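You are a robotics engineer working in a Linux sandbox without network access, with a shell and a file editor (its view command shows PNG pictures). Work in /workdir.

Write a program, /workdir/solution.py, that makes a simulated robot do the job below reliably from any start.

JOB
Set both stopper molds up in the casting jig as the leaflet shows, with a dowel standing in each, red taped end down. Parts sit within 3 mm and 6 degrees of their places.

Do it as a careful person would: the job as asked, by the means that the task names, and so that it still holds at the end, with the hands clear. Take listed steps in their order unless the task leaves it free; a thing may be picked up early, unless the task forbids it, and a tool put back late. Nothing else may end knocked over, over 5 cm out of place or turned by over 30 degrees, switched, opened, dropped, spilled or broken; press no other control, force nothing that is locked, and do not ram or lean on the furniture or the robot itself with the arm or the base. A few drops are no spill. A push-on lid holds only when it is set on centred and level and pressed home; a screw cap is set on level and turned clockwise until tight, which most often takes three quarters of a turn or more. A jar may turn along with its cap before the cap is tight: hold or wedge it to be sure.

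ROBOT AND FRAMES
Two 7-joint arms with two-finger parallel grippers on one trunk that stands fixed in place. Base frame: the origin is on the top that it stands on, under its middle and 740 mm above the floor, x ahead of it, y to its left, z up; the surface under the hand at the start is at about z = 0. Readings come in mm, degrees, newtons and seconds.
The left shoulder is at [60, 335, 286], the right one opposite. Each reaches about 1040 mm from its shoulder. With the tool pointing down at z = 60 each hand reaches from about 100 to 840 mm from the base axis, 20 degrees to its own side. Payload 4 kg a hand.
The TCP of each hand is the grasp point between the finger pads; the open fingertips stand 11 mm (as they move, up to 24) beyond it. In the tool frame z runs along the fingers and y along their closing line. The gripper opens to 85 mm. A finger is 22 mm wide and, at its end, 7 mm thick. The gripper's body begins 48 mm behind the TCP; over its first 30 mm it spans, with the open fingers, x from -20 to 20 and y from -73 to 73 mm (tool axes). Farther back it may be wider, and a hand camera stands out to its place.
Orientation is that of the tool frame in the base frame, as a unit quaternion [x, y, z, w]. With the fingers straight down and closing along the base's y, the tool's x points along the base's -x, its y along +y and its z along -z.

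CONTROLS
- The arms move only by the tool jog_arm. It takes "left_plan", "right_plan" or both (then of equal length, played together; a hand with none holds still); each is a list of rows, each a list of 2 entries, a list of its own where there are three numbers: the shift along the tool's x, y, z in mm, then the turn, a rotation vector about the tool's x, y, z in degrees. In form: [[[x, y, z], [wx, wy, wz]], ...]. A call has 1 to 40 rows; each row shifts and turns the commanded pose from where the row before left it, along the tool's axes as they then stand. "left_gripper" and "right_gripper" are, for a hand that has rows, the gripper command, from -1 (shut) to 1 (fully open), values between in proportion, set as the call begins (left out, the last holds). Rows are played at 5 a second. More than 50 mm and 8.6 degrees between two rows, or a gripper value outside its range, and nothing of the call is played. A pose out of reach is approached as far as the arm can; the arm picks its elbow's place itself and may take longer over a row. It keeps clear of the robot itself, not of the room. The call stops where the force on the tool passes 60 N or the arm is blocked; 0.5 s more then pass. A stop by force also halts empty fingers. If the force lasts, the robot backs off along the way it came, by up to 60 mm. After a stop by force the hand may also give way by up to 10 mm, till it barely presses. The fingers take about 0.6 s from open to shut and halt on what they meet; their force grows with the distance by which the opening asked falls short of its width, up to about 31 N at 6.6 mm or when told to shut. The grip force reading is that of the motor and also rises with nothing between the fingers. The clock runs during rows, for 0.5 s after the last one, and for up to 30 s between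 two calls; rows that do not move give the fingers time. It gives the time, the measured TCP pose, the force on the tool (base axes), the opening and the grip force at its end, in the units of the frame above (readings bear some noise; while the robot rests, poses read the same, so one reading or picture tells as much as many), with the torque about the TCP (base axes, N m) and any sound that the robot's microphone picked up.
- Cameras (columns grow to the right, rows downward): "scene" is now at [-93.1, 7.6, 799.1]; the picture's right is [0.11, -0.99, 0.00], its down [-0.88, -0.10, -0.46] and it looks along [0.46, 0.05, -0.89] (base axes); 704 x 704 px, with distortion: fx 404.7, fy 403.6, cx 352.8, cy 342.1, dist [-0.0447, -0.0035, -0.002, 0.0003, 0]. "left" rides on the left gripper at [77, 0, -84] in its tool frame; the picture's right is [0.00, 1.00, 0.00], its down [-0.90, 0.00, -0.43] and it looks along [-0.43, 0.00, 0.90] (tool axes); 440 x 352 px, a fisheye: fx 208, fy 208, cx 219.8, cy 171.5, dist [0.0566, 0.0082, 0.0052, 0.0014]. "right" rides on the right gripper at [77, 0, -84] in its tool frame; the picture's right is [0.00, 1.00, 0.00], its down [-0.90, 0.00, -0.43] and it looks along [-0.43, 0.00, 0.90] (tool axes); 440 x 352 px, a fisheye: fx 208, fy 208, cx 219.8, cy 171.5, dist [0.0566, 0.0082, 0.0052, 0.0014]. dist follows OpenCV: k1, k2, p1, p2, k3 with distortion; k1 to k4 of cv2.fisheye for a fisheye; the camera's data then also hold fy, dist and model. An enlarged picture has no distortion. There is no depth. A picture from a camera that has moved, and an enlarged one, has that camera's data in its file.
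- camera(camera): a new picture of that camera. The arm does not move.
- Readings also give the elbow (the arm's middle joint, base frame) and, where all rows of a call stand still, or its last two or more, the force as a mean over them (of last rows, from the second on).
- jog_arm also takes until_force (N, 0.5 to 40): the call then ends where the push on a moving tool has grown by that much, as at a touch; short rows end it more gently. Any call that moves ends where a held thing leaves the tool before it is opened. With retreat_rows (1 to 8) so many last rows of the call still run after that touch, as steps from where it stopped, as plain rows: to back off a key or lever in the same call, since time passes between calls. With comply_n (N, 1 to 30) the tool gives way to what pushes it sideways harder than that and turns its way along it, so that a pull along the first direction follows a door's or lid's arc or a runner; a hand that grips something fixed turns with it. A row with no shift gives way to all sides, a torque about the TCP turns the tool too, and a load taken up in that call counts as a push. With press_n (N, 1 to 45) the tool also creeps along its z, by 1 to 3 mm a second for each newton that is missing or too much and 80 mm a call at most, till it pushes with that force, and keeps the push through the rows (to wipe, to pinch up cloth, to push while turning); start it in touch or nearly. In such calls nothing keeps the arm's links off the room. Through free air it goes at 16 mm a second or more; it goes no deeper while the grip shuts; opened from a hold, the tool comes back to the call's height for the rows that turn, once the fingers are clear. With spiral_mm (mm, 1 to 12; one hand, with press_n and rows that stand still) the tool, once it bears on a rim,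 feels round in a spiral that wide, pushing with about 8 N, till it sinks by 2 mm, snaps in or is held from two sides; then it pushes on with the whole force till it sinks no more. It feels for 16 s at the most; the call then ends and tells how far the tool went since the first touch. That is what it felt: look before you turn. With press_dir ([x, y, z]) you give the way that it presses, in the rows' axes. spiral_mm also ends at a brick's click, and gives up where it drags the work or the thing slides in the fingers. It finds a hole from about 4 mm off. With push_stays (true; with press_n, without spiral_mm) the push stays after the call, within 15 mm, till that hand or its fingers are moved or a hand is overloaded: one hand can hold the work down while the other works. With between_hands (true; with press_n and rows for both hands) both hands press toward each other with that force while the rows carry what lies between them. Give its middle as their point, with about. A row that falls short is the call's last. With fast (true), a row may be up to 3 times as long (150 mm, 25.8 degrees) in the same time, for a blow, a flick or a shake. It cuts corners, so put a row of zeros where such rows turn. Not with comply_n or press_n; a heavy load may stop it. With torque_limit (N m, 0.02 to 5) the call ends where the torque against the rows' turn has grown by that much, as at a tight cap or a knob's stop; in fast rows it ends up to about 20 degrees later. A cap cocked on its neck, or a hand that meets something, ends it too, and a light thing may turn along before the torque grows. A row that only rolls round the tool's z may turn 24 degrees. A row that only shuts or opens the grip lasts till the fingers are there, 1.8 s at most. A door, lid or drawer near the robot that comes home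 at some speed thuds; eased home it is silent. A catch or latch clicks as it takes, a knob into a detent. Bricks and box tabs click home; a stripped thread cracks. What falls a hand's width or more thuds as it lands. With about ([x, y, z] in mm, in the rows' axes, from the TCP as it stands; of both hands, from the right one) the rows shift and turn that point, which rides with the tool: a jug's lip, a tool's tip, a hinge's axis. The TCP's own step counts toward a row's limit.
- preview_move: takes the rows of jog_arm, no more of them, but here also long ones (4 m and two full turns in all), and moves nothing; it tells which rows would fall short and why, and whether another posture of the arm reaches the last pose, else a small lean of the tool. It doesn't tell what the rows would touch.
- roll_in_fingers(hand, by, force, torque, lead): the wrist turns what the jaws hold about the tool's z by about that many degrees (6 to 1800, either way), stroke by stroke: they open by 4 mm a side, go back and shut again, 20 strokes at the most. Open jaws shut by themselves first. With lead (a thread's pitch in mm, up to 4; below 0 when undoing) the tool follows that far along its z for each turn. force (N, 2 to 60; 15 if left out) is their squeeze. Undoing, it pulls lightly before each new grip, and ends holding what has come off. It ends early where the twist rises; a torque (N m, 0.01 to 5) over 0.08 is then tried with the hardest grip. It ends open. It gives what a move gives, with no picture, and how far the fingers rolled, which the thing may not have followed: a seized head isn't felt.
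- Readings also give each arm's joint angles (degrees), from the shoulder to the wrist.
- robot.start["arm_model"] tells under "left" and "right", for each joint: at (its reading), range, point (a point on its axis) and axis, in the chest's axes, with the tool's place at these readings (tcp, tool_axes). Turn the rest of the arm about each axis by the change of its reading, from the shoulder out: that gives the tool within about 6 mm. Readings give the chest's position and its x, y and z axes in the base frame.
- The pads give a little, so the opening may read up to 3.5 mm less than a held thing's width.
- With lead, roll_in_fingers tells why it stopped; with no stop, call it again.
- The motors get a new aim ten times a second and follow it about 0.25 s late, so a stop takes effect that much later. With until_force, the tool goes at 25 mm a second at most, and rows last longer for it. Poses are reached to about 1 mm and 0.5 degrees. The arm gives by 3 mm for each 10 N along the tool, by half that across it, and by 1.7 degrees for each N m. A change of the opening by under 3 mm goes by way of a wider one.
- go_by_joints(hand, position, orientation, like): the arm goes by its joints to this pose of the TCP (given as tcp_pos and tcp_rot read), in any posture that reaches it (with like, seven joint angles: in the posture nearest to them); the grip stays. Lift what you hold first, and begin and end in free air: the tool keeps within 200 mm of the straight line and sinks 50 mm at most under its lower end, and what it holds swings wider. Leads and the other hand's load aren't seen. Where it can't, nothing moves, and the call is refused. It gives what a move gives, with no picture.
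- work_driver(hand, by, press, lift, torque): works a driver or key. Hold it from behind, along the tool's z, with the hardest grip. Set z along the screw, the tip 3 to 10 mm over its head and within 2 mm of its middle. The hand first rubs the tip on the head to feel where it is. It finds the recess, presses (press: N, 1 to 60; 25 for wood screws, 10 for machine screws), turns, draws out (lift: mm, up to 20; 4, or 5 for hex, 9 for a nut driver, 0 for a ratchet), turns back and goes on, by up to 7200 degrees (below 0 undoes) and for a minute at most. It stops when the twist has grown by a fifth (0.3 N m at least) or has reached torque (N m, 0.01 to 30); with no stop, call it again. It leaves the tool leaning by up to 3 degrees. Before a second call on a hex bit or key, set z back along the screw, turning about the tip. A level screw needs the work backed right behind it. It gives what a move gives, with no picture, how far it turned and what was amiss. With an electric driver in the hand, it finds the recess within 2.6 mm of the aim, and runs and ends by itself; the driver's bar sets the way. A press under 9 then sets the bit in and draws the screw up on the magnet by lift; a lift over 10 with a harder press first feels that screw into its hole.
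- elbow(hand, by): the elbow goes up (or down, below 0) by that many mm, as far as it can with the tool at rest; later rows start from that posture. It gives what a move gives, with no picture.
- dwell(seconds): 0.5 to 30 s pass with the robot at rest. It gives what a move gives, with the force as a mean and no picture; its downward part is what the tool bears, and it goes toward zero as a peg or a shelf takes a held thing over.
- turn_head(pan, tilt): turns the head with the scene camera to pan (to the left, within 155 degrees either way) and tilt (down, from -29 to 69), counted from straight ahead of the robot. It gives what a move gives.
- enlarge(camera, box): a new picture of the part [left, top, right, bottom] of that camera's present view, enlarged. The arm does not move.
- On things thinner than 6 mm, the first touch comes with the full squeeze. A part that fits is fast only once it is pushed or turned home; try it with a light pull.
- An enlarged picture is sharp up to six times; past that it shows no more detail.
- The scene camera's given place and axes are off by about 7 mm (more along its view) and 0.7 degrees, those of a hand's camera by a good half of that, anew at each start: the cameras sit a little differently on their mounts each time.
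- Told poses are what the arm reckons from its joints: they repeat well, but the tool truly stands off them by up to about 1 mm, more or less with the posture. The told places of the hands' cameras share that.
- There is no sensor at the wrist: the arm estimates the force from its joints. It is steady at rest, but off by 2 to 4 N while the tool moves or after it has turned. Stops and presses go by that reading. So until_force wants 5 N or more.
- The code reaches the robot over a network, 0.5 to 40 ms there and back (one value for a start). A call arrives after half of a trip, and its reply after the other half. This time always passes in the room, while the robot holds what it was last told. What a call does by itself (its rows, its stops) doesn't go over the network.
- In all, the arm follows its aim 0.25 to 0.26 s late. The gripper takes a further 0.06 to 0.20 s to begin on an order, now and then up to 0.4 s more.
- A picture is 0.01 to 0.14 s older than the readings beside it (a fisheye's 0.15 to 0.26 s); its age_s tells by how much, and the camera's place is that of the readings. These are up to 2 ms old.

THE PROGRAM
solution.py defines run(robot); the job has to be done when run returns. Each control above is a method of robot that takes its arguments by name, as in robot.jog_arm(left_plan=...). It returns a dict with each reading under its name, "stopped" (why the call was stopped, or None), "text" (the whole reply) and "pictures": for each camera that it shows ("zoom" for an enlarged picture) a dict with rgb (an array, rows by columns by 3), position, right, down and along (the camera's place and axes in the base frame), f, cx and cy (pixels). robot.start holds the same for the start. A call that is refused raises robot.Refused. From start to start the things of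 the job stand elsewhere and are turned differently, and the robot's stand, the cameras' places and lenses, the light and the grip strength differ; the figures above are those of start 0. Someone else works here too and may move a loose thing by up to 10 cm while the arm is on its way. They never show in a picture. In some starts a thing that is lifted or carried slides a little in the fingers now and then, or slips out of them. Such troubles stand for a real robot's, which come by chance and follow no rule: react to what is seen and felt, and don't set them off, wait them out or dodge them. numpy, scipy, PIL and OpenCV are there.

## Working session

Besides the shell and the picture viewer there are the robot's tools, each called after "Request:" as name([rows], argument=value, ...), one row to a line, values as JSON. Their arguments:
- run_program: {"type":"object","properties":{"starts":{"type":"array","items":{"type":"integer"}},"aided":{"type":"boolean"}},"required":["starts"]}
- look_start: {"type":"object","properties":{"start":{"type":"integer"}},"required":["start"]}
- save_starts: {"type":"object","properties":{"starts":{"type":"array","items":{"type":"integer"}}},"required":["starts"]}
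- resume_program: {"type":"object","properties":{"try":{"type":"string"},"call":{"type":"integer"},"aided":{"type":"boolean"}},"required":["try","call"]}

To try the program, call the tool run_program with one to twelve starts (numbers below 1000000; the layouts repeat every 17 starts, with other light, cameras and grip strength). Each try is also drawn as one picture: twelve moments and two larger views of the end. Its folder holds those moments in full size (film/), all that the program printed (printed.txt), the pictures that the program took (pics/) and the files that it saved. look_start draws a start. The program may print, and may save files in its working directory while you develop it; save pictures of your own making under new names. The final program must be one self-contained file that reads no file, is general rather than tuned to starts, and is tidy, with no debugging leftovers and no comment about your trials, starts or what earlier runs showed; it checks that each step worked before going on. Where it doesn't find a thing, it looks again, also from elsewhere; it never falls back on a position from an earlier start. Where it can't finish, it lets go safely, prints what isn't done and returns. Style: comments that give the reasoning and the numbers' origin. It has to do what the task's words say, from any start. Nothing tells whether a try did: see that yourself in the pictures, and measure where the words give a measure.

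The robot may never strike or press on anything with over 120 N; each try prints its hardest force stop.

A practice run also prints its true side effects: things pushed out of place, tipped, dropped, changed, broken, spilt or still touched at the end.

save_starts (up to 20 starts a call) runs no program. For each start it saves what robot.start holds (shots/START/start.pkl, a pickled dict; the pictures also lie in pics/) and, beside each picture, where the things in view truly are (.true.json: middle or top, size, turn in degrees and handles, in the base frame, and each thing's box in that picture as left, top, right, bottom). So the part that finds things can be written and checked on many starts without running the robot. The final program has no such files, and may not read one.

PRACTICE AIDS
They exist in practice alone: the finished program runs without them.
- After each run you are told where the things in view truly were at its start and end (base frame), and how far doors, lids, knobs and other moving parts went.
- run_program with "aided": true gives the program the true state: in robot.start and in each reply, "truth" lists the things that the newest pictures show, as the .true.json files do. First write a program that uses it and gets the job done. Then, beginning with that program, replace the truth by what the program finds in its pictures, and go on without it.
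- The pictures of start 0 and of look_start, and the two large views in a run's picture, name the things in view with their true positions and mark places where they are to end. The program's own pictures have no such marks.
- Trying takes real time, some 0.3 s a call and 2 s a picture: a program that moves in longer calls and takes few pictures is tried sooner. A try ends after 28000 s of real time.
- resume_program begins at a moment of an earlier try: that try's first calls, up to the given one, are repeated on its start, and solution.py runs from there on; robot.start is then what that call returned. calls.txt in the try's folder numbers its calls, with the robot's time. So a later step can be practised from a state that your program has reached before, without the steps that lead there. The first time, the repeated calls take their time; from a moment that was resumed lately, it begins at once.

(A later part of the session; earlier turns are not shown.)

```bash
cd /workdir && cat src/30_view.py src/40_fit.py
```

```text
# ---------------------------------------------------------------------------
# Pictures.
# ---------------------------------------------------------------------------

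# Hue (from, to; degrees) and least saturation of the materials, once the table is made grey:
# the measured ranges with some room.  The sheen on top faces is what sets the low saturations.
COLOURS = {
    "purple": (255, 335, 0.14),
    "blue": (205, 245, 0.35),
    "walnut": (-15, 34, 0.10),
    "oak": (18, 40, 0.25),
    "pine": (25, 52, 0.22),
    "dowel": (-20, 52, 0.17),
    "red": (-25, 18, 0.45),
    "not green": (-165, 70, 0.25),
}
# The woods lie close together (walnut 21, oak 30, pine 36), but keep within these narrower hues.
WOODS = {"walnut": (-15, 26.3), "oak": (26.3, 32.9), "pine": (31, 52), "dowel": (-20, 52)}


class View:
    """An enlarged picture, which has no distortion, with the camera that took it."""

    def __init__(self, picture, camera):
        self.camera = camera
        self.rgb = picture["rgb"].astype(np.float32)
        self.size = np.array(self.rgb.shape[1::-1])
        self.f, self.centre = picture["f"], np.array([picture["cx"], picture["cy"]])
        self.told = camera.told
        self.robot = [thing for arm in camera.arms for thing in arm.body()]     # as it stood then
        self._likeness = {}

    @property
    def pose(self):
        return self.told @ self.camera.correction

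    def pixels(self, points):
        """Where points given in the camera's frame appear."""
        return points[..., :2] / np.maximum(points[..., 2:], 5) * self.f + self.centre

    def shows(self, points, border=0):
        uv = self.pixels(points)
        return (points[..., 2] > 10) & ((uv >= border) & (uv <= self.size - 1 - border)).all(-1)

    def rays(self, uv):
        uv = (np.asarray(uv, float) - self.centre) / self.f
        return unit(np.concatenate([uv, np.ones(uv.shape[:-1] + (1,))], -1) @ self.pose[:3, :3].T)

    def at_height(self, uv, z):
        """The points of height z that lie behind these pixels."""
        rays, eye = self.rays(uv), self.pose[:3, 3]
        return eye + rays * (z - eye[2]) / np.minimum(rays[..., 2:], -0.01)

    def mask(self, things):
        """1 where the things appear."""
        mask = np.zeros(self.size[::-1], np.uint8)
        for thing in things:
            T = inverse(self.pose) @ thing.pose
            for solid in thing.shape.solids_seen_from(inverse(T)[:3, 3]):
                points = beyond(carry(T, solid.points), 20)
                if len(points):
                    outline = cv2.convexHull((self.pixels(points) * 16).astype(np.int32))
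                    cv2.fillConvexPoly(mask, outline, 1, shift=4)
        return mask

    def hsv(self):
        balanced = cv2.GaussianBlur(self.rgb, (0, 0), 0.8) * self.camera.grey.mean() / self.camera.grey
        return cv2.cvtColor(balanced.astype(np.float32), cv2.COLOR_RGB2HSV)

    def hue_within(self, low, high):
        """By how many degrees each pixel's hue lies within that range."""
        return (high - low) / 2 - np.abs(wrap(self.hsv[..., 0] - (low + high) / 2))

    def likeness(self, colour):
        """For each pixel, 0 to 1: how much it looks like that material."""
        if colour not in self._likeness:
            _, saturation, value = np.moveaxis(self.hsv, 2, 0)
            if colour == "paper":
                # Paper is a third whiter than the table or more, and a light spot on the table a fifth.
                # The opening takes out specks, and the closing fills in the print.
                white = ndimage.grey_closing(ndimage.grey_opening(value * (1 - saturation), 3), 25)
                likeness = (white / self.camera.grey.mean() - 1.2) * 10
            else:
                low, high, least = COLOURS[colour]
                within = self.hue_within(low, high)
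                # Near black, grain alone looks saturated.
                saturation = saturation * value / (value + 8)
                likeness = (within / 8 + 0.5).clip(0, 1) * ((saturation / least - 1) * 2 + 0.5).clip(0, 1)
                # A face in shadow shows what it mirrors more than its own colour: it may be anything.
                likeness = np.maximum(likeness, 0.55 * (5.5 - 10 * value / self.camera.grey.mean()).clip(0, 1))
            self._likeness[colour] = likeness.clip(0, 1).astype(np.float32)
        return self._likeness[colour]


def beyond(points, depth):
    """Points that span what lies deeper than that of the convex body which the given ones span."""
    deep = points[:, 2] > depth
    if deep.all():
        return points
    a, b = points[deep, None], points[None, ~deep]
    cuts = a + (b - a) * (a[..., 2:] - depth) / (a[..., 2:] - b[..., 2:])
    return np.r_[points[deep], cuts.reshape(-1, 3)]


def grown(mask, pixels):
    return cv2.dilate(mask.astype(np.uint8), np.ones((2 * pixels + 1,) * 2, np.uint8)) > 0


def sample(image, uv):
    uv = uv.astype(np.float32)
    return cv2.remap(image, uv[..., 0], uv[..., 1], cv2.INTER_LINEAR, borderMode=cv2.BORDER_REPLICATE)


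# ---------------------------------------------------------------------------
# Fitting shapes to the edges in pictures.
# ---------------------------------------------------------------------------

def in_front(view, thing, others):
    """What may hide some of the thing, of the others and the robot, judged by the balls that hold them."""
    others = others + view.robot

    def ball(t):
        way, radius = t.middle - view.pose[:3, 3], norm(t.shape.size) / 2
        return unit(way), norm(way), radius, np.arcsin(radius / norm(way)) if radius < norm(way) else np.pi

    way, far, radius, angle = ball(thing)
    return [other for other, (w, f, r, a) in zip(others, map(ball, others))
            if f - r < far + radius and np.arccos(np.clip(w @ way, -1, 1)) < a + angle]


def hidden(view, points, others, grow):
    eye = view.pose[:3, 3]
    found = np.zeros(len(points), bool)
    for other in others:
        B = inverse(other.pose)
        found |= other.shape.hides(carry(B, points), carry(B, eye), grow)
    return found


def visible_samples(view, thing, others, spacing):
    """Points (in the thing's frame) `spacing` pixels apart on its edges in view, and their directions."""
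    T = inverse(view.pose) @ thing.pose
    eye = inverse(T)[:3, 3]
    edges = thing.shape.edges_seen_from(eye)
    edges = edges[(carry(T, edges)[..., 2] > 10).all(1)]
    ends = view.pixels(carry(T, edges))
    lengths = norm(ends[:, 1] - ends[:, 0], axis=1)
    along = np.arange(spacing / 2, lengths.sum(), spacing)
    index = np.searchsorted(np.cumsum(lengths), along)
    back = (np.cumsum(lengths)[index] - along) / lengths[index]
    ways = edges[index, 1] - edges[index, 0]
    points = edges[index, 1] - back[:, None] * ways
    keep = view.shows(carry(T, points), border=4)
    # An edge lies on its own shape, which is shrunk a little for the test; other things are grown,
    # since their places are less sure and their own edges would mislead.
    keep[keep] = ~thing.shape.hides(points[keep], eye, -0.15)
    keep[keep] = ~hidden(view, carry(thing.pose, points[keep]), in_front(view, thing, others), 0.3)
    return points[keep], unit(ways[keep])


class EdgeSearch:
    """For each sample on a thing's edges: the picture's edges that lie across it, and their merit."""

    KEPT = 6

    def __init__(self, view, thing, others, reach_mm):
        self.view, self.to_camera = view, inverse(view.pose)
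        points, ways = visible_samples(view, thing, others, spacing=5)
        self.count = min(len(points), 500)
        some = np.linspace(0, len(points) - 1, self.count).astype(int)
        self.points, self.weight = points[some], len(points) / max(self.count, 1)
        T = self.to_camera @ thing.pose
        self.uv = view.pixels(carry(T, self.points))
        tangent = unit(view.pixels(carry(T, self.points + 0.1 * ways[some])) - self.uv)
        self.normal = tangent[:, ::-1] * [1, -1]
        self.scale = view.f / carry(T, self.points)[:, 2]
        self.offsets, self.merits = np.zeros((2, self.count, self.KEPT))
        self.outline = np.zeros(self.count, bool)
        if self.count:
            reach = int(np.clip(reach_mm * np.median(self.scale), 4, 90)) + 3
            self._scan(thing, tangent, np.arange(-reach, reach + 1.0))

    def _scan(self, thing, tangent, steps):
        lines = self.uv[:, None] + steps[:, None] * self.normal[:, None]
        strips = [lines + k * tangent[:, None] for k in range(-3, 4)]
        tone = np.mean([sample(self.view.rgb, s) for s in strips], axis=0)
        own = np.mean([sample(self.view.likeness(thing.shape.colour), s) for s in strips[1::2]], axis=0)
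        slope = norm(ndimage.gaussian_filter1d(tone, 0.9, axis=1, order=1), axis=2)
        before, after = np.roll(slope, 1, 1), np.roll(slope, -1, 1)
        # Set against the brightness, an edge in shadow counts nearly as much as one in light.
        # Grain reaches about 0.01 on that scale; edges that are far stronger all count the same.
        strength = slope / (tone.mean(2) + 40)
        merit = strength ** 2 / (strength ** 2 + 0.03 ** 2) * ((slope >= before) & (slope > after))
        merit[:, :3] = merit[:, -3:] = 0
        # The thing's colour has to lie on the side where the thing is, and rather not on the other.
        mask = self.view.mask([thing]).astype(np.float32)
        inside = [sample(mask, (self.uv + k * self.normal)[:, None]) > 0.5 for k in (-2.5, 2.5)]
        for covered, k in zip(inside, (3, -3)):
            beside = np.roll(own, k, 1)
            merit *= np.where(covered, 0.15 + 0.85 * beside, 1 - 0.6 * beside)
        self.outline = (inside[0] != inside[1])[:, 0]
        fraction = (0.5 * (after - before) / np.maximum(2 * slope - before - after, 1e-9)).clip(-1, 1)
        best = np.argsort(-merit, axis=1)[:, :self.KEPT]
        self.offsets = np.take_along_axis(steps + fraction, best, 1)
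        self.merits = np.take_along_axis(merit, best, 1)

    def displacement(self, thing):
        uv = self.view.pixels(carry(self.to_camera @ thing.pose, self.points))
        return ((uv - self.uv) * self.normal).sum(1)


@dataclass
class Fit:
    x: np.ndarray           # the parameters found
    # For each thing in each view:
    outline: np.ndarray     # the number of samples on its outline,
    met: np.ndarray         # how many of these lie on an edge,
    evidence: np.ndarray    # and how many of all its samples do, less what chance alone would give


def fit_edges(scene, spread, reaches, tries=24):
    """Finds the parameters x for which scene(x) matches the pictures best.

    scene(x) lists (view, thing, things that may hide it).  spread is how far each parameter is
    likely to be from 0.  The search narrows over `reaches` (mm across an edge).
    """
    spread = np.asarray(spread, float)
    x = np.zeros(len(spread))
    for stage, reach in enumerate(reaches):
        searches = [EdgeSearch(*entry, reach) for entry in scene(x)]
        if not sum(s.count for s in searches):
            return Fit(x, *np.zeros((3, len(searches))))
        # Pixels across each edge for one spread of each parameter.
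        J = np.transpose([np.concatenate([s.displacement(entry[1])
                                          for s, entry in zip(searches, scene(x + 0.01 * step))]) / 0.01
                          for step in np.diag(spread)])
        offsets, merits, scale = (np.concatenate([getattr(s, key) for s in searches])
                                  for key in ("offsets", "merits", "scale"))
        # Several beginnings, so that an edge does not settle for its neighbour.
        u = np.random.default_rng(0).normal(size=(1 if stage else tries, len(x)))
        u[0] = 0
        for share in np.geomspace(0.3, 0.02, 9):
            blur = np.maximum(share * reach * scale, 0.7)
            for _ in range(2):
                misses = offsets - (u @ J.T)[..., None]
                pull = merits * np.exp(-0.5 * (misses / blur[:, None]) ** 2)
                total = pull.sum(2)
                # Neighbouring samples share their errors: four of them count as one.
                trust = 0.25 / ((total + 0.15) * blur ** 2)
                normal = (J.T * (trust * total)[:, None]) @ J + np.eye(len(x))
                gradient = (trust * (pull * misses).sum(2)) @ J - (u + x / spread)
                u += np.linalg.solve(normal, gradient[..., None])[..., 0]
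        best = np.argmax(0.25 * np.log(total + 0.15).sum(1) - 0.5 * ((u + x / spread) ** 2).sum(1))
        x = x + u[best] * spread
    met = ((np.abs(misses[best]) < np.maximum(1.5, 0.4 * scale)[:, None]) * (merits / 0.3).clip(0, 1)).max(1)
    pieces = zip(searches, np.split(met, np.cumsum([s.count for s in searches])[:-1]))
    return Fit(x, *np.transpose([(s.outline.sum(), m[s.outline].sum(), s.weight * (m - 0.35).sum()) for s, m in pieces]))
```

```bash
cd /workdir && cat src/45_find.py src/60_world.py
```

```text
# ---------------------------------------------------------------------------
# Finding things in pictures.
# ---------------------------------------------------------------------------

DOUBTFUL = 0.3      # the most that a pixel counts for when something else may have given it its colour

# How far a thing may be from where it is thought to be (3 shifts, 3 turns).
LYING_FLAT = (5, 5, 0.7, 0.2, 0.2, 5)
ANYHOW = (3, 3, 2, 2, 2, 3)
# What is left of a camera's error after calibration; the arms are true to about 1 mm.
CAMERA_ERROR = (1, 1, 1, 0.25, 0.25, 0.3)


def colour_evidence(view, colour, others):
    """For each pixel, from 1 (a thing of that colour shows here) to -1 (none can be here)."""
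    def showing(colours, margin):
        return grown(view.mask([t for t in others + view.robot if t.shape.colour in colours]), margin)

    evidence = 2 * view.likeness(colour) - 1
    if colour in WOODS:
        distinct = cv2.GaussianBlur(view.hue_within(*WOODS[colour]).clip(-1, 1), (0, 0), 1.2)
        # A dowel is made of pine, and does not stand out from it.
        on_wood = distinct * (colour != "dowel")
        evidence = np.minimum(evidence, np.where(showing(WOODS, 2), on_wood, distinct.clip(DOUBTFUL)))
    # The leaflets show all the parts' colours.
    evidence = np.where(showing(["paper"], 2), evidence.clip(None, DOUBTFUL), evidence)
    # What lies behind a known thing is not ruled out, only less likely than what can be seen.
    evidence = np.where(showing(COLOURS, 0), evidence.clip(-0.2), evidence)
    taken = [colour, None] + ["dowel"] * (colour in ("red", "walnut"))
    return np.where(showing(taken, 1), -0.1, evidence).astype(np.float32)


def patches(view, shape, mask):
    """The patches in the mask that may be of the shape, the largest first: (pixels, centre, radius)."""
    count, labels, stats, centres = cv2.connectedComponentsWithStats(mask.astype(np.uint8))
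    spots = view.at_height(np.nan_to_num(centres), 0)
    areas = stats[:, cv2.CC_STAT_AREA] * (norm(spots - view.pose[:3, 3], axis=1) / view.f) ** 2
    # Most of a thing may be hidden: a third of its smallest face is enough to look into.
    least = max(np.prod(np.sort(shape.size)[:2]) / 3, 100)
    for k in sorted(range(1, count), key=lambda k: -areas[k]):
        if areas[k] > least and (shape is LEAFLET or WORK_AREA.distance(spots[k]) < 0):
            yield labels == k, centres[k], stats[k, 2:4].max() / 2


@functools.lru_cache(maxsize=None)
def attitudes(shape):
    """Each way of resting at each heading, in steps that move the ends by a third of the width.

    Only a part may have fallen over, and a leaflet faces the robot.
    """
    step = np.clip(np.degrees(0.66 * np.median(shape.size) / shape.size.max()), 2, 9)
    found = []
    for rest in shape.rests if shape in PARTS else shape.rests[:1]:
        same_again = sum(np.allclose((rest @ s)[2, :3], rest[2, :3]) for s in shape.symmetries)
        found += [turn(z=yaw) @ rest for yaw in np.arange(0, 360 / same_again, step)]
    return [T for T in found if shape is not LEAFLET or T[0, 1] > 0.5]


def match_outlines(view, shape, poses, evidence, uv, reach):
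    """Slides each pose over what lies within `reach` pixels of uv: (score, thing), the best first.

    Picture and outline are both cast on the table from the camera's place, since there an
    outline keeps its form when the thing is shifted.
    """
    eye, spot, cell = view.pose[:3, 3], view.at_height(uv, 0), np.median(shape.size) / 14
    pixels_per_cell = cell * view.f / norm(spot - eye)

    def cast(points, z=0.0):
        return eye + (points - eye) * (eye[2] - z) / np.maximum(eye[2] - points[..., 2:], eye[2] / 3)

    def over(point, T):
        return Thing(shape, shift(*cast(point, carry(T, shape.middle)[2])[:2]) @ T)

    half = int(max(np.abs(cast(over(spot, T).points) - spot).max() for T in poses) / cell) + 2
    room = int(reach / pixels_per_cell) + half // 2
    steps = np.arange(-half - room, half + room + 1) * cell
    grid = carry(inverse(view.pose), spot + np.dstack(np.meshgrid(steps, steps, [0])))
    window = sample(cv2.GaussianBlur(evidence, (0, 0), 0.4 * pixels_per_cell), view.pixels(grid))
    window[~view.shows(grid)] = -0.1
    found = []
    for T in poses:
        # Drawn twice as large and then halved, the outline gets soft edges.
        stamp, there = np.zeros((4 * half + 2,) * 2, np.float32), over(spot, T).pose
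        for solid in shape.solids:
            outline = 2 * ((cast(carry(there, solid.points)) - spot)[:, :2] / cell + half) + 0.5
            cv2.fillConvexPoly(stamp, cv2.convexHull((outline * 16).astype(np.int32)), 1, shift=4)
        stamp = cv2.resize(stamp, None, fx=0.5, fy=0.5, interpolation=cv2.INTER_AREA)
        _, score, _, at = cv2.minMaxLoc(cv2.matchTemplate(window, stamp, cv2.TM_CCORR))
        found.append((score, over(spot + cell * np.r_[np.array(at) - room, 0], T)))
    return sorted(found, key=lambda entry: -entry[0])


def mismatch(thing, other):
    """Distance and angle between two poses of one shape, at their least over its symmetries."""
    if isinstance(thing.shape, Rod):
        angle = np.degrees(np.arccos(np.clip(thing.pose[:3, 2] @ other.pose[:3, 2], -1, 1)))
    else:
        angle = min(apart(thing.pose @ s, other.pose)[1] for s in thing.shape.symmetries)
    return norm(thing.middle - other.middle), angle


def aligned(thing, like):
    """Of the poses that are all the same for the thing's shape, the one most like the other thing's."""
    return min((thing.pose @ s for s in thing.shape.symmetries), key=lambda T: apart(T, like.pose)[1])


def near(thing, other, mm, degrees):
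    return thing.shape is other.shape and bool(np.all(np.less(mismatch(thing, other), (mm, degrees))))


def guess(view, shape, others):
    """For each patch of the shape's colour that nothing known explains, the poses that might.

    The patch that the shape fits best comes first.
    """
    evidence = colour_evidence(view, shape.colour, others)
    poses, found = attitudes(shape), []
    unexplained = evidence > 0.5
    for _ in range(16):
        patch, uv, radius = next(patches(view, shape, unexplained), [None] * 3)
        if patch is None:
            break
        best = match_outlines(view, shape, poses[::2], evidence, uv, radius)[0][1]
        # Perspective changes across the picture, so the match is made again round the first find.
        uv = view.pixels(carry(inverse(view.pose), best.middle))
        matches = match_outlines(view, shape, poses, evidence, uv, 0)
        covered = view.mask([matches[0][1]]) > 0
        score = evidence[covered].sum()
        if score < 0.2 * covered.sum() or not unexplained[covered].any():
            unexplained &= ~patch
            continue
        distinct = [matches[0][1]]
        for other_score, thing in matches:
            if other_score > 0.8 * matches[0][0] and all(mismatch(thing, d)[1] > 20 for d in distinct[:10]):
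                distinct.append(thing)
        spilt = (unexplained & grown(covered, 4) & ~grown(covered, 1)).sum()
        found.append(((score - 2 * spilt) / covered.sum(), distinct[:10]))
        evidence[covered] = evidence[covered].clip(None, 0)
        unexplained &= ~grown(covered, 2)
    return [things for _, things in sorted(found, key=lambda entry: -entry[0])]


def guess_anyhow(views, shape, spot, others):
    """Poses near the spot, leaning any way, in which the shape lies within its colour in all the views.

    Many poses drawn by chance climb uphill, and the worse half is dropped again and again.
    """
    rng = np.random.default_rng(0)
    model = shape.cloud[rng.choice(len(shape.cloud), 90)] - shape.middle
    if shape is DOWEL:
        model = corners([0], [0], np.linspace(0, DOWEL_LENGTH, 60)) - shape.middle
    taped = ((model[:, 2] + shape.middle[2] < TAPE_LENGTH) & (shape is DOWEL)).astype(int)
    sharp = [np.dstack([colour_evidence(view, c, others) for c in (shape.colour, "red")]) for view in views]

    def lookup(maps, points, layer):
        found = []
        for view, evidence in zip(views, maps):
            local = carry(inverse(view.pose), points)
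            u, v = np.moveaxis(view.pixels(local).round().clip(0, view.size - 1).astype(int), -1, 0)
            found.append(np.where(view.shows(local), evidence[v, u, layer], -0.1))
        return np.mean(found, axis=0)

    # Each pose begins with one of its points at a place that has the colour in most views.
    grid = spot * [1, 1, 0] + corners(range(-150, 151, 4), range(-150, 151, 4), range(2, 160, 4))
    votes = lookup(sharp, grid, taped.max())
    if votes.max() < 0.4:
        return []
    seeds, count = grid[votes > 0.7 * votes.max()], 3200
    turns = Rotation.random(count, rng).as_matrix()
    anchors = rng.choice(model[taped == taped.max()], count)
    middles = rng.choice(seeds, count) - np.einsum("nij,nj->ni", turns, anchors)

    # The lines of sight through such places have to pass through the box that holds the shape.
    eyes = np.repeat([view.pose[:3, 3] for view in views], 30, axis=0)
    rays = unit(rng.choice(seeds, len(eyes)) - eyes)

    def merit(maps, turns, middles):
        points = middles[:, None] + model @ turns.transpose(0, 2, 1)
        pace = 1 / (rays @ turns + 1e-9)
        midway, half = (middles[:, None] - eyes) @ turns * pace, np.abs(pace) * shape.size / 2
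        missed = ((midway - half).max(2) - (midway + half).min(2)).clip(0, 15) / 15
        sunk = -(points[..., 2].min(1) + 1).clip(None, 0)
        return lookup(maps, points, taped).mean(1) - missed.mean(1) - 0.05 * sunk

    for stride in np.geomspace(7, 1, 6):
        maps = [cv2.GaussianBlur(evidence, (0, 0), 0.5 * stride * view.f / norm(spot - view.pose[:3, 3]))
                for view, evidence in zip(views, sharp)]
        merits = merit(maps, turns, middles)
        for _ in range(30):
            steps = rng.normal(size=(2, len(turns), 3)) * stride * rng.random((2, len(turns), 1))
            tried = (turns @ Rotation.from_rotvec(steps[0] * 2 / (shape.size.sum() - shape.size)).as_matrix(),
                     middles + steps[1])
            gain = merit(maps, *tried) - merits
            turns[gain > 0], middles[gain > 0] = tried[0][gain > 0], tried[1][gain > 0]
            merits += gain.clip(0)
        better = np.argsort(-merits)[:len(merits) // 2]
        turns, middles = turns[better], middles[better]
    distinct = []
    for R, middle in zip(turns, middles):
        thing = Thing(shape, pose(middle, R) @ shift(*-shape.middle))
        if not any(near(thing, other, 5, 12) for other in distinct):
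            distinct.append(thing)
    return distinct[:10]


def look_alikes(thing):
    """The thing turned by quarter turns in each way that leaves its outline much the same."""
    shape, found = thing.shape, [thing]
    for R in Rotation.create_group("O").as_matrix():
        other = Thing(shape, thing.pose @ pose(shape.middle, R) @ shift(*-shape.middle))
        if np.all(np.abs(R) @ shape.size < 1.65 * shape.size) and not any(near(other, f, 1, 1) for f in found):
            found.append(other)
    return found[1:]


@dataclass
class Sighting:
    thing: Thing
    quality: float      # 0 to 1: how much of its outline lies on edges
    filled: float       # 0 to 1: how much of what should show of it has its colour
    evidence: float
    lead: float = np.inf    # its merit against that of the best other way round

    @property
    def merit(self):
        """Evidence alone would favour a wrong pose that shows more edges than the right one."""
        return max(self.evidence, 0) * self.quality ** 2 * self.filled

    @property
    def likely(self):
        """Enough for a thing that is expected there: seen at a slant, faces mirror other colours."""
        return self.quality > 0.55 and self.filled > 0.6

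    @property
    def good(self):
        return self.quality > 0.68 and self.filled > 0.76

    @property
    def sure(self):
        return self.quality > 0.8 and self.filled > 0.85


def best_of(sightings):
    return max(sightings, key=lambda sighting: sighting.merit)


def best_three(sightings):
    return sorted(sightings, key=lambda sighting: -sighting.merit)[:3]


def points_in_view(view, thing, others):
    """Those of the points spread over the thing that lie in the picture and behind nothing else."""
    points = carry(thing.pose, thing.shape.cloud)
    points = points[view.shows(carry(inverse(view.pose), points))]
    return points[~hidden(view, points, in_front(view, thing, others), 0.3)]


def shows_most(view, thing, others, share=0.6):
    return len(points_in_view(view, thing, others)) > share * len(thing.shape.cloud)


def filled(views, thing, others):
    """How much of what should show of the thing has its colour, in the view where that is most.

    A dowel that shows no red where its tape should be gets no more than 0.7.
    """
    shares, taped = [], [np.ones(2)]
    for view in views:
        points = points_in_view(view, thing, others)
        u, v = view.pixels(carry(inverse(view.pose), points)).round().astype(int).T
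        inner = cv2.erode(view.mask([thing]), None)[v, u] > 0
        shares.append((view.likeness(thing.shape.colour)[v, u][inner] > 0.4).sum() / (inner.sum() + 2))
        if thing.shape is DOWEL:
            tape = np.abs(carry(inverse(thing.pose), points)[:, 2] - TAPE_LENGTH / 2) < TAPE_LENGTH / 2 - 4
            # Next to wood the tape turns orange, but stays 10 degrees redder than the dowel.
            taped.append(view.hue_within(-40, 25)[v, u][inner & tape] > 0)
    return float(min(max(shares), 0.7 + 0.5 * np.concatenate(taped).mean()))


def refine(views, thing, others, spread, reach, anchors=()):
    """Fits the thing to the pictures; spread is how far it may be off, reach how far to look for edges.

    Each camera is a little off in its own way.  Anchors, things whose poses are known and which
    show in the same pictures, take that error out.
    """
    with_errors = len(views) > 1 or len(anchors) > 0
    centre = shift(*thing.middle)

    def scene(x):
        entries = []
        for view, error in zip(views, x[6:].reshape(-1, 6) if with_errors else [np.zeros(6)]):
            E = centre @ nudge(error) @ inverse(centre)
            shown = [Thing(t.shape, E @ t.pose) for t in (thing.moved(x[:6]), *anchors)]
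            entries += [(view, t, others + [s for s in shown if s is not t]) for t in shown]
        return entries

    fit = fit_edges(scene, np.r_[spread, CAMERA_ERROR * len(views) * with_errors], np.geomspace(reach, 0.6, 3))
    own, found = slice(None, None, 1 + len(anchors)), thing.moved(fit.x[:6])
    # A near view has no more say than any other that shows a fair piece of the outline.
    say = 40 / np.maximum(fit.outline[own], 40)
    return Sighting(found, say @ fit.met[own] / max(say @ fit.outline[own], 20),
                    filled(views, found, others + list(anchors)), fit.evidence[own].sum())


# ---------------------------------------------------------------------------
# What is known of the table.
# ---------------------------------------------------------------------------

FAR = 25.0                  # clearances beyond this are all alike
AT_ITS_PLACE = (2.4, 5.0)   # mm and degrees: the 3 and 6 that the job allows, less what a measurement errs


def clearance(points, things):
    """How near the points come to the things; below 0, how deep they reach into them."""
    nearest = FAR
    low, high = points.min(0) - FAR, points.max(0) + FAR
    for thing in things:
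        shape, extent = thing.shape, np.abs(thing.pose[:3, :3]) @ thing.shape.size / 2
        if np.any(thing.middle - extent > high) or np.any(thing.middle + extent < low):
            continue
        local = carry(inverse(thing.pose), points)
        local = local[(np.abs(local - shape.middle) < shape.size / 2 + max(nearest, 0)).all(1)]
        if len(local):
            nearest = min(nearest, *[solid.distance(local).min() for solid in shape.solids])
    return nearest


class Clutter:
    """Whatever else stands about: each coloured patch in the head's view that nothing known explains,
    taken for the tallest thing that it may show."""

    def __init__(self, view, known):
        self.view = view
        self.coloured = grown(view.likeness("not green") > 0.6, 1)
        self.unexplained = self.coloured.copy()
        self.dowels = []
        self.explain(known)

    def explain(self, things):
        view = self.view
        self.unexplained &= ~grown(view.mask([t for t in things if t.shape is not DOWEL]), 4)
        self.dowels += [t for t in things if t.shape is DOWEL]
        # A dowel is too thin to explain a patch that it lies on, so the patch grows back under it.
        strange = ndimage.binary_opening(self.unexplained & ~grown(view.mask(self.dowels), 2), np.ones((4, 4)))
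        strange = grown(strange, 5) & self.unexplained
        # A column counts from the table up for as long as it appears within colour.
        columns = corners(range(0, 720, 5), range(-750, 750, 5), [0])[:, None] + corners([0], [0], range(0, 210, 7))
        uv = view.pixels(carry(inverse(view.pose), columns)).round().clip(0, view.size - 1)
        u, v = np.moveaxis(uv.astype(int), 2, 0)
        self.tree = cKDTree(columns[np.logical_and.accumulate(self.coloured[v, u], 1) & strange[v, u][:, :1]])

    def clearance(self, points):
        # The columns' points lie 5 to 7 mm apart, so the thing itself may be 4 mm nearer.
        return self.tree.query(points, distance_upper_bound=FAR)[0].min() - 4


class Table:
    def __init__(self, arms):
        self.arms = arms
        self.fixed = [Thing(TRUNK, np.eye(4))]
        self.off_limits = []    # room that the arms keep out of, whatever stands in it
        self.bases = {arm: Thing(ARM_BASE, shift(*arm.linkage.shoulder[:2])) for arm in arms}
        self.jig = self.rack = self.clutter = None
        self.loose = []
        self.placed = {}        # for each step that is done, its part
        self.lost = []          # parts that have to be looked for, where they were last

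    def things(self, *without):
        return [t for t in self.fixed + self.loose + list(self.placed.values()) if t not in without]

    def missing(self, shape):
        return sum(step.shape is shape for step in STEPS) - sum(t.shape is shape for t in self.things())

    def to_do(self):
        return [step for step in STEPS if step not in self.placed]

    def add(self, part):
        """Takes note of a part that was seen.  If it sits at a place, that step is done."""
        alike = [t for t in self.lost if t.shape is part.shape]
        if alike:
            old = min(alike, key=lambda t: norm(t.middle - part.middle))
            self.lost.remove(old)
            if near(part, old, 8, 8):
                # It has not moved after all, and a plan made for it still holds.
                old.pose, part = aligned(part, old), old
        step = next((s for s in STEPS if near(part, self.place(s), *AT_ITS_PLACE)), None)
        if step:
            self.placed[step] = part
        else:
            self.loose.append(part)
        if self.clutter:
            self.clutter.explain([part])

    def lose(self, part):
        self.loose = [t for t in self.loose if t is not part]
        self.placed = {step: t for step, t in self.placed.items() if t is not part}
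        self.lost.append(part)

    def has_room_for(self, part):
        """Whether it reaches into nothing, give or take the 4 mm by which places may be off."""
        # The solids leave out the bores for the dowels.
        others = [t for t in self.things(part) if not (part.shape is DOWEL and t.shape in (BAR, RACK))]
        return (clearance(carry(part.pose, part.shape.cloud), others) > -4
                and not any(near(part, other, 8, 181) for other in others))

    def room(self, cloud, poses, *without):
        """How near the cloud comes, in these poses, to anything but the table's top."""
        things = self.things(*without) + self.off_limits + [b for b in self.bases.values() if b not in without]
        clouds = [carry(T, cloud) for T in poses]
        return min([clearance(c, things) for c in clouds] + [self.clutter.clearance(c) for c in clouds if self.clutter])

    def reaches(self, arm, *poses):
        """Whether the arm's joints allow the poses, with its links clear of all that is known."""
        postures = (arm.linkage.postures(T)[0] for T in poses)
        return all(arm.linkage.allows(q) and self.room(arm.linkage.cloud(q), [np.eye(4)], self.bases[arm]) > 15
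                   for q in postures)

    def place(self, step):
        """The part of that step as it is to end.  A dowel follows the bar, which has some play."""
        T = self.jig.pose @ step.place
        for bar in [t for t in self.placed.values() if t.shape is BAR and step.shape is DOWEL]:
            bores = carry(bar.pose, corners(span(2 * MOLD_X), [0], [BAR_HEIGHT / 2]))
            T[:2, 3] = min(bores[:, :2], key=lambda bore: norm(bore - T[:2, 3]))
        return Thing(step.shape, T)
```

```bash
cd /workdir && cat src/50_arm.py src/70_eyes.py
```

```text
# ---------------------------------------------------------------------------
# The robot: its cameras and arms.
# ---------------------------------------------------------------------------

class Trouble(Exception):
    """A step did not work out; it may be tried again after a fresh look."""


class Impasse(Exception):
    """The job cannot go on."""


# The hand camera's place in the tool frame, from the robot's description.
HAND_CAMERA = pose((77, 0, -84), (turn(y=-25.5) @ turn(z=90))[:3, :3])
OPEN = 85.0
EASY_REACH = 400.0      # so far from its base an arm is neither stretched nor folded up, at any height
LINK_BALL = 56 * unit(corners(*[(-1, 0, 1)] * 3))      # swept from joint to joint, it holds an arm's link


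def pointing_down(x, y, z, yaw):
    """The tool straight down; at yaw 0 it closes along y with its camera on the robot's side."""
    return shift(x, y, z) @ turn(z=yaw) @ turn(y=180)


class Camera:
    def __init__(self, robot, name, arms):
        self.robot, self.name, self.arms = robot, name, arms
        self.lens = robot.start["pictures"][name]
        self.size = np.array(self.lens["rgb"].shape[1::-1])
        self.told = np.eye(4)           # its pose as the robot tells it
        self.correction = np.eye(4)     # from there to its true pose
        self.grey = np.ones(3)          # the colour in which it shows the table
        self.balance(self.lens["rgb"].reshape(-1, 3).astype(float))

    def balance(self, colours):
        pale = colours[np.ptp(colours, axis=1) < 0.25 * colours.max(1)]
        if len(pale) > 100:
            self.grey = np.median(pale / pale.mean(1, keepdims=True), axis=0) * np.median(pale)

    def enlarge(self, box):
        picture = self.robot.enlarge(camera=self.name, box=[int(b) for b in box])["pictures"]["zoom"]
        if self.name == "scene":
            axes = np.c_[picture["right"], picture["down"], picture["along"]]
            self.told = pose(picture["position"], Rotation.from_matrix(axes).as_matrix())
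        return View(picture, self)

    def wide(self, points=None):
        """All that it sees, or all round the points.  The bare table in it sets the white balance."""
        view = self.enlarge([0, 0, *self.size]) if points is None else self.frame(points)
        table = carry(inverse(view.pose), corners(range(100, 500, 8), range(-450, 450, 8), [0]))
        table = table[view.shows(table)]
        if len(table):
            self.balance(sample(view.rgb, view.pixels(table)[None])[0])
        return view

    def frame(self, points, margin=8.0):
        return self.enlarge(self.box(points, margin))

    def box(self, points, margin):
        """The part of its picture that holds these points (base frame) and `margin` mm round them."""
        lens = self.lens
        points = carry(inverse(self.told @ self.correction), points)
        points = (points[:, None] + corners(span(2 * margin), span(2 * margin), [0])).reshape(1, -1, 3)
        points[..., 2] = points[..., 2].clip(20)
        matrix = np.array([[lens["f"], 0, lens["cx"]], [0, lens["fy"], lens["cy"]], [0, 0, 1]])
        project = cv2.fisheye.projectPoints if lens["model"] == "fisheye" else cv2.projectPoints
        uv = project(points, np.zeros(3), np.zeros(3), matrix, np.array(lens["dist"], float))[0]
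        low, high = (np.clip(end(uv.reshape(-1, 2), axis=0), 0, self.size) for end in (np.min, np.max))
        # More than six times enlarged, a picture only grows blurred.
        extent = np.maximum(high - low, self.size[0] / 6)
        low = np.clip((low + high - extent) / 2, 0, self.size - extent)
        return np.r_[low, low + extent]

    def calibrate(self, seen, jig, doubt):
        """Sets the correction for which the sightings of the jig agree.

        Each is the camera's told pose and the jig's corners in its frame.  Gives the jig's pose,
        which may have been off by `doubt` mm, and the misfit left (mm).  The cameras' spreads
        are those of the robot's description.
        """
        spread = np.array([7, 7, 10, 0.7, 0.7, 0.7]) * (1 if self.name == "scene" else 0.6)

        def jig_at(u):
            return jig.moved(doubt * np.array([u[6], u[7], 0, 0, 0, u[8] / 15]))

        def misfit(u):
            # The points of one sighting share an error of about 0.3 mm: together they count as one.
            return np.concatenate([u] + [
                (carry(told @ nudge(u[:6] * spread), points) - jig_at(u).points).ravel() / 0.3 / len(points) ** 0.5
                for told, points in seen])

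        best = least_squares(misfit, np.zeros(9))
        self.correction = nudge(best.x[:6] * spread)
        return jig_at(best.x).pose, 0.3 * norm(best.fun[9:]) / max(len(seen), 1) ** 0.5


class Linkage:
    """An arm with its third joint at 0: the elbow then stands straight above the line from
    shoulder to wrist, well clear of the table, and the joint angles have a closed form."""

    def __init__(self, model, chest):
        axes, points, T = [], [], chest
        for axis, point, angle in zip(model["axis"], model["point"], model["at"]):
            axes.append(T[:3, :3] @ axis)
            points.append(carry(T, point))
            T = T @ shift(*point) @ turn(*-angle * unit(np.array(axis))) @ shift(*-np.array(point))
        # With all readings at 0 the arm points straight up, and each axis lies along y or z.
        self.signs = np.sign(np.sum(axes, axis=1))
        self.shoulder = np.r_[points[0][:2], points[1][2]]
        self.upper, self.fore = points[3][2] - points[1][2], points[5][2] - points[3][2]
        self.aside = points[5][1] - points[0][1]
        tool = T @ pose(model["tcp"], np.transpose(model["tool_axes"]))
        self.tool = shift(z=tool[2, 3] - points[5][2]) @ turn(z=heading(tool[:3, 0]))
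        self.limits = np.array(model["range"], float)

    def frames(self, q):
        """The poses of elbow, wrist and tool."""
        a = q * self.signs
        elbow = shift(*self.shoulder) @ turn(z=a[0]) @ turn(y=a[1]) @ shift(0, self.aside, self.upper)
        wrist = elbow @ turn(y=a[3]) @ shift(z=self.fore)
        return elbow, wrist, wrist @ turn(z=a[4]) @ turn(y=a[5]) @ turn(z=a[6]) @ self.tool

    def postures(self, T):
        """The two sets of joint angles (wrist bent either way) that come nearest to the tool pose."""
        goal = T @ inverse(self.tool)
        v = goal[:3, 3] - self.shoulder
        out = np.sqrt(max(v[0] ** 2 + v[1] ** 2 - self.aside ** 2, 1))
        cosine = (out ** 2 + v[2] ** 2 - self.upper ** 2 - self.fore ** 2) / (2 * self.upper * self.fore)
        bend = np.arccos(np.clip(cosine, -1, 1))
        lean = heading([v[2], out]) - heading([self.upper + self.fore * np.cos(bend), self.fore * np.sin(bend)])
        a = np.array([heading(v) - heading([out, self.aside]), lean, 0, np.degrees(bend), 0, 0, 0])
        rest = inverse(self.frames(a * self.signs)[1]) @ goal
        found = []
        for way in (1, -1):
            a[4] = heading(way * rest[:2, 2])
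            a[5] = way * heading([rest[2, 2], norm(rest[:2, 2])])
            a[6] = heading((turn(y=-a[5]) @ turn(z=-a[4]) @ rest)[:3, 0])
            found.append(a * self.signs)
        return found

    def allows(self, q):
        """Whether the joints keep some room; the elbow needs little, as the pose alone sets it."""
        room = np.array([40, 5, 0, 1, 10, 4, 10])
        return bool(np.all((q > self.limits[:, 0] + room) & (q < self.limits[:, 1] - room)) and q[3] > 20)

    def cloud(self, q):
        """Points all round the upper arm and the forearm."""
        elbow, wrist, _ = self.frames(q)
        axis = np.r_[np.linspace(self.shoulder, elbow[:3, 3], 9), np.linspace(elbow[:3, 3], wrist[:3, 3], 9)]
        return (axis[:, None] + LINK_BALL).reshape(-1, 3)


class Arm:
    # A row may shift by 50 mm and turn by 8.6 degrees, or roll by 24 if it does nothing else.
    ROW_MM, ROW_DEGREES, ROWS = 48.0, 8.3, 40

    def __init__(self, robot, side, arms):
        self.robot, self.side = robot, side
        start = robot.start
        chest = pose(start["chest position"], np.transpose(start["chest axes"]))
        self.linkage = Linkage(start["arm_model"][side], chest)
        self.camera = Camera(robot, side, arms)
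        self.note(start)
        self.aim = self.tcp             # the commanded pose, as far as it is known
        self.opening = OPEN
        # Out to its own side and above all that stands about, the arm hides the least from the head.
        self.outward = np.sign(self.linkage.shoulder[1])
        self.rest = pointing_down(150, 790 * self.outward, 380, 150 * self.outward)

    def note(self, reply):
        self.reply = reply
        self.tcp = pose(self.read("tcp_pos"), Rotation.from_quat(self.read("tcp_rot")).as_matrix())
        self.gap = float(self.read("finger_gap"))
        self.camera.told = self.tcp @ HAND_CAMERA

    def read(self, name):
        return np.array(self.reply[f"{self.side}_{name}"], float)

    def body(self):
        """The hand and the links as they stand now."""
        joints = [self.linkage.shoulder * [1, 1, 0], self.linkage.shoulder, self.read("elbow"),
                  (self.tcp @ inverse(self.linkage.tool))[:3, 3]]
        links = Shape("arm", None, [Solid(np.r_[a + LINK_BALL, b + LINK_BALL]) for a, b in chain(joints)], [])
        return [Thing(hand(round(self.gap)), self.tcp), Thing(links, np.eye(4))]

    def rows(self, poses, mm, degrees):
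        """Rows of at most that size which lead from the present aim through the poses."""
        steps = [inverse(a) @ b for a, b in chain([self.aim] + between([self.aim] + poses, mm, degrees))]
        return [[step[:3, 3].tolist(), rotvec(step).tolist()] for step in steps]

    def jog(self, poses, speed=240.0, **options):
        """Goes through the poses at up to `speed` mm/s.  Gives why it was stopped, or None."""
        rows = self.rows(poses, min(speed / 5, self.ROW_MM), self.ROW_DEGREES)
        for first in range(0, len(rows), self.ROWS):
            self.note(self.robot.jog_arm(**{f"{self.side}_plan": rows[first:first + self.ROWS],
                                            f"{self.side}_gripper": 2 * self.opening / OPEN - 1}, **options))
            if self.reply["stopped"]:
                # After a stop the robot takes the place where it stands as its aim.
                self.aim = self.tcp
                return self.reply["stopped"]
        mm, degrees = apart(poses[-1], self.tcp)
        # Rows count from the aim, so the least error in its turn grows to millimetres on a long way.
        # Beyond the arm's own scatter, the reading tells the aim better than the reckoning does.
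        self.aim = self.tcp if mm > 1.8 or degrees > 0.8 else poses[-1]
        return "it fell short" if mm > 20 or degrees > 8 else None

    def can_follow(self, poses):
        rows = self.rows(poses, 1000, 120)
        try:
            return "fall short" not in self.robot.preview_move(**{f"{self.side}_plan": rows})["text"]
        except self.robot.Refused:
            return False

    def swing(self, begin, goal):
        """Poses along an even turn of all joints, which keeps each of them within its range.

        The arc is cut off where it would lead farther ahead than needed, toward the room's wall.
        """
        q0, q1 = self.linkage.postures(begin)[0], self.linkage.postures(goal)[0]
        # With its elbow elsewhere, the real arm may stand where the last joint here has wrapped.
        actual = self.read("joint angles")
        q0[6] = actual[6] + wrap(q0[6] - actual[6])
        count = int(np.abs(q1 - q0).max() / 20) + 1
        poses = [self.linkage.frames(q)[2] for q in np.linspace(q0, q1, count + 1)[1:-1]]
        farthest = max(begin[0, 3], goal[0, 3], self.linkage.shoulder[0] + EASY_REACH)
        return [shift(x=min(farthest - T[0, 3], 0)) @ T for T in poses] + [goal]

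    def grip(self, opening):
        """Sets the fingers; a single row that stands still lasts until they are there."""
        self.opening = min(opening, OPEN)
        self.jog([self.aim])

    def by_joints(self, goal):
        """Goes to the goal in the posture that the plans reckon with.  Gives whether it could."""
        try:
            self.note(self.robot.go_by_joints(
                hand=self.side, position=goal[:3, 3].tolist(), like=self.linkage.postures(goal)[0].tolist(),
                orientation=Rotation.from_matrix(goal[:3, :3]).as_quat().tolist()))
        except self.robot.Refused:
            return False
        self.aim = self.tcp if self.reply["stopped"] else goal
        return not self.reply["stopped"]

    def raise_elbow(self):
        """The elbow drifts aside as the arm moves; the plans reckon with it at its highest."""
        highest = self.linkage.frames(self.linkage.postures(self.tcp)[0])[0][2, 3]
        for _ in range(3):
            if self.read("elbow")[2] < highest - 15:
                self.note(self.robot.elbow(hand=self.side, by=200))

    def settle(self):
        """A picture is up to 0.26 s older than its readings, so the arm has to stand that long."""
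        self.note(self.robot.dwell(seconds=0.5))


# ---------------------------------------------------------------------------
# Looking: what the cameras add to what is known.
# ---------------------------------------------------------------------------

def laid_flat(thing):
    """The thing exactly as it would rest on the table, or None if it is over 3 mm or degrees off that."""
    shape, T = thing.shape, thing.pose
    if shape is DOWEL:
        T = T @ turn(z=heading(T[2, :2]))
    for rest in (rest @ s for rest in shape.rests for s in shape.symmetries):
        level = shift(*thing.middle[:2]) @ turn(z=heading((T @ inverse(rest))[:3, 0])) @ rest
        if abs((carry(level, shape.middle) - thing.middle)[2]) < 3 and apart(level, T)[1] < 3:
            return Thing(shape, level)
    return None


def check(views, thing, others, reach=10):
    """Fits a loose thing anew.  The table, if it lies on it, tells more of its height than a picture."""
    flat = laid_flat(thing)
    seen = refine(views, flat or thing, others, LYING_FLAT if flat else ANYHOW, reach)
    if thing.shape is DOWEL and abs(thing.pose[2, 2]) < 0.95:
        # The fingers have half a millimetre to spare over the table, and have to close level.
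        seen.thing.pose = seen.thing.pose @ turn(z=heading(seen.thing.pose[2, :2]))
        seen.thing = laid_flat(seen.thing) or seen.thing
    return seen


def lengthwise(thing, *shifts):
    """The thing shifted along its length: a long part keeps most of its outline so."""
    return [thing.moved(np.r_[mm * thing.pose[:3, np.argmax(thing.shape.size)], 0, 0, 0]) for mm in shifts]


def right_way_round(views, sighting, others):
    """Tries the turns of a part that are easily mistaken for each other."""
    rivals = [check(views, t, others, 6) for t in look_alikes(sighting.thing)]
    rivals = [sighting] + [rival for rival in rivals if rival.thing.points[:, 2].min() > -3]
    chosen = best_of(rivals) if best_of(rivals).merit > 1.1 * sighting.merit else sighting
    chosen.lead = chosen.merit / max([rival.merit for rival in rivals if rival is not chosen] + [1])
    return chosen


class Eyes:
    def __init__(self, robot, table):
        self.table = table
        self.head = Camera(robot, "scene", table.arms)

    def kit_box(self):
        """Where in the head's picture the kit is laid out.  It is kept, so that pictures can be compared."""
        return self.head.box(corners((50, 620), span(1080), [0]), 8)

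    # ----- Things that rest on the table -----

    def candidates(self, view, shape, most):
        """For the patches most like that shape within the arms' reach: a close picture, and the best fit in it."""
        spread, reach = ((20, 20, 0.1, 0.1, 0.1, 10), 40) if shape is LEAFLET else (LYING_FLAT, 10)
        for poses in guess(view, shape, self.table.things())[:most]:
            if norm(poses[0].middle[:2]) < 1050:
                close = [view if shape is LEAFLET else view.camera.frame(poses[0].points, margin=20)]
                yield close, best_of(refine(close, t, self.table.things(), spread, reach) for t in poses)

    def find_fixtures(self, view, shape, wanted):
        """Takes note of up to so many things of that shape, which stay where they are, and gives them."""
        table, found = self.table, []
        for close, seen in self.candidates(view, shape, wanted + 2):
            # On so large a thing the camera's own error shows, so the judging allows for it.
            judged = refine(close, seen.thing, table.things(), (5, 5, 10, 0.7, 0.7, 1), 12)
            log('  candidate', seen, judged)
            if judged.good and table.has_room_for(seen.thing):
                table.fixed.append(seen.thing)
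                found.append(seen.thing)
            if len(found) == wanted:
                break
        return found

    def see_jig(self, camera):
        """A sighting of the jig by which to calibrate the camera, or None."""
        jig = self.table.jig
        view, others = camera.frame(jig.points, margin=45), [t for t in self.table.fixed if t.shape is TRUNK]
        for poses in guess(view, JIG, others)[:1]:
            seen = refine([view], poses[0], others, (5, 5, 6, 0.4, 0.4, 3), 14)
            seen = refine([view], seen.thing, others, (2, 2, 4, 0.3, 0.3, 1), 5)
            log('jig', seen)
            if seen.likely and seen.evidence > 100:
                return view.told, carry(inverse(view.pose) @ aligned(seen.thing, jig), JIG.points)
        return None

    def find_parts(self, view):
        """Looks on the table for all the parts that are missing."""
        table = self.table
        for shape in (shape for shape in PARTS if table.missing(shape) > 0):
            for close, seen in self.candidates(view, shape, table.missing(shape) + 2):
                if seen.likely and seen.evidence > 30:
                    seen = right_way_round(close, check(close, seen.thing, table.things(), 4), table.things())
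                    if seen.sure and table.has_room_for(seen.thing):
                        table.add(seen.thing)
                log('  candidate', seen)
                if not table.missing(shape):
                    break

    def confirm(self, view, part):
        """A sighting of the part about where it is thought to be, or None."""
        rivals = [t for t in lengthwise(part, -20, 20) if abs((t.middle - part.middle)[2]) < 10]
        seen = best_of(check([view], t, self.table.things(part)) for t in [part] + rivals)
        log('  confirm', part, seen)
        return seen if seen.likely and near(seen.thing, part, 8, 8) else None

    def review(self, view, parts):
        """Checks on those of the loose parts that the picture should show; in doubt, in a closer one."""
        gone = [part for part in parts if shows_most(view, part, self.table.things(part))
                and not (self.confirm(view, part) or self.confirm(view.camera.frame(part.points, 30), part))]
        for part in gone:
            log('  doubtful', part)
            self.table.lose(part)

    def review_placed(self, view):
        """A part in the jig is much hidden by its neighbours: it counts as gone only if its colour
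        is, or if no more of its edges show than chance would give."""
        for part in list(self.table.placed.values()):
            others = self.table.things(part)
            if shows_most(view, part, others, 0.3):
                seen = refine([view.camera.frame(part.points, 15)], part, others, (1, 1, 1, 1.5, 1.5, 1), 5)
                if seen.filled < 0.5 or seen.evidence < 10:
                    log('  placed', seen, mismatch(seen.thing, part))
                    self.table.lose(part)

    def recover(self, view):
        """Looks for missing parts where they were last, and for dowels in their rack."""
        table = self.table
        racked = [Thing(DOWEL, table.rack.pose @ hole) for hole in RACK_HOLES if table.rack]
        for part in table.lost + racked:
            others = table.things()
            if table.missing(part.shape) > 0 and table.has_room_for(part) and shows_most(view, part, others, 0.3):
                close = view.camera.frame(part.points, 25)
                seen = self.confirm(close, part)
                seen = seen and right_way_round([close], seen, others)
                if seen and seen.good:
                    table.add(seen.thing)

    def look_at(self, arm, part):
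        """A close look from the hand at a part that lies about."""
        views, others = [arm.camera.frame(part.points, margin=12)], self.table.things(part)
        return right_way_round(views, check(views, part, others), others)

    def traces(self, view, shape, earlier=None):
        """The spots where a shape's colour shows unexplained; with an earlier view, those that changed since."""
        evidence = colour_evidence(view, shape.colour, self.table.things())
        mask = evidence > 0.5
        if earlier:
            # Grain, once blurred, stays below a third of this.
            changed = norm(cv2.GaussianBlur(view.rgb - earlier.rgb, (0, 0), 1), axis=2) > 15
            mask = (evidence > 0.6 * DOUBTFUL) & changed
        mask = ndimage.binary_opening(mask, np.ones((2, 2)))
        return [view.at_height(uv, 20) for _, uv, _ in patches(view, shape, mask)]

    def find_anyhow(self, views, shape, spot):
        """Looks near the spot for a part that may lie or lean any way, in views from several sides."""
        table, others = self.table, self.table.things()
        guesses = [t for t in table.lost + [table.place(step) for step in STEPS] if t.shape is shape]
        for view in views[1:]:
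            guesses += [t for poses in guess(view, shape, others)[:2] for t in poses]
        sightings = [check(views, t, others) for t in guesses if norm(t.middle - spot) < 200 and table.has_room_for(t)]
        for thing in guess_anyhow(views, shape, spot, others):
            thing = refine(views, thing, others, (3, 3, 3, 9, 9, 9), 8).thing
            sightings.append(check(views, thing, others, 5))
        if sightings:
            best = best_of(right_way_round(views, seen, others) for seen in best_three(sightings))
            best = check(views, best.thing, others, 4)
            log('  anyhow', best)
            if best.good and table.has_room_for(best.thing):
                table.add(best.thing)

    # ----- Parts at the jig -----

    def jig_views(self, arm, part, place):
        """The hand's and the head's pictures of a part and its place, their anchors and all else."""
        table = self.table
        anchors = [table.jig] + [t for t in table.placed.values() if t.shape is BAR and part.shape is DOWEL]
        views = [camera.frame(np.r_[part.points, place.points], margin=16) for camera in (arm.camera, self.head)]
        return views, anchors, table.things(part, *anchors)

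    def in_hand(self, arm, part, place):
        """Where a held part is.  It may have slid or tipped between the pads, so the fit sets out
        from poses all over that range, which lie closer together than it reaches."""
        views, anchors, others = self.jig_views(arm, part, place)
        pads = arm.tcp @ shift(z=10)

        def fit(thing):
            return refine(views, thing, others, (2, 2, 2, 1.5, 1.5, 1.5), 4, anchors)

        def best_from(tips, downs):
            slides = [shift(z=-down) @ pads @ shift(x) @ turn(y=tip) @ inverse(pads)
                      for down in downs for x in (0, -8, 8) for tip in tips]
            rough = [refine(views[:1], Thing(part.shape, S @ part.pose), others + anchors, (3, 3, 3, 2, 2, 2), 7)
                     for S in slides]
            best = best_of(fit(s.thing) for s in best_three(rough))
            # The hand's own view may not show the part's ends.
            return best_of([best] + [fit(t) for t in lengthwise(best.thing, -16, -8, 8, 16)])

        seen = best_of([fit(part), best_from((0, -7, 7), (0, -8, 8, 16))])
        if not (seen.sure and near(seen.thing, part, 4, 4)):
            seen = best_of([seen, best_from(range(-63, 64, 9), (0, 11, 22, 33, 44))])
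        return seen

    def in_place(self, arm, place):
        """Looks whether a part sits at that place, and takes note of it if so."""
        views, anchors, others = self.jig_views(arm, place, place)
        # Standing on the rim instead, it would show many of the same edges.
        seen = best_of(refine(views, place.moved([0, 0, z, 0, 0, 0]), others, (2, 2, 2, 2, 2, 2), 5, anchors)
                       for z in (0, 7, 14))
        log('in place?', seen, mismatch(seen.thing, place))
        if seen.likely and near(seen.thing, place, *AT_ITS_PLACE):
            self.table.add(seen.thing)
```

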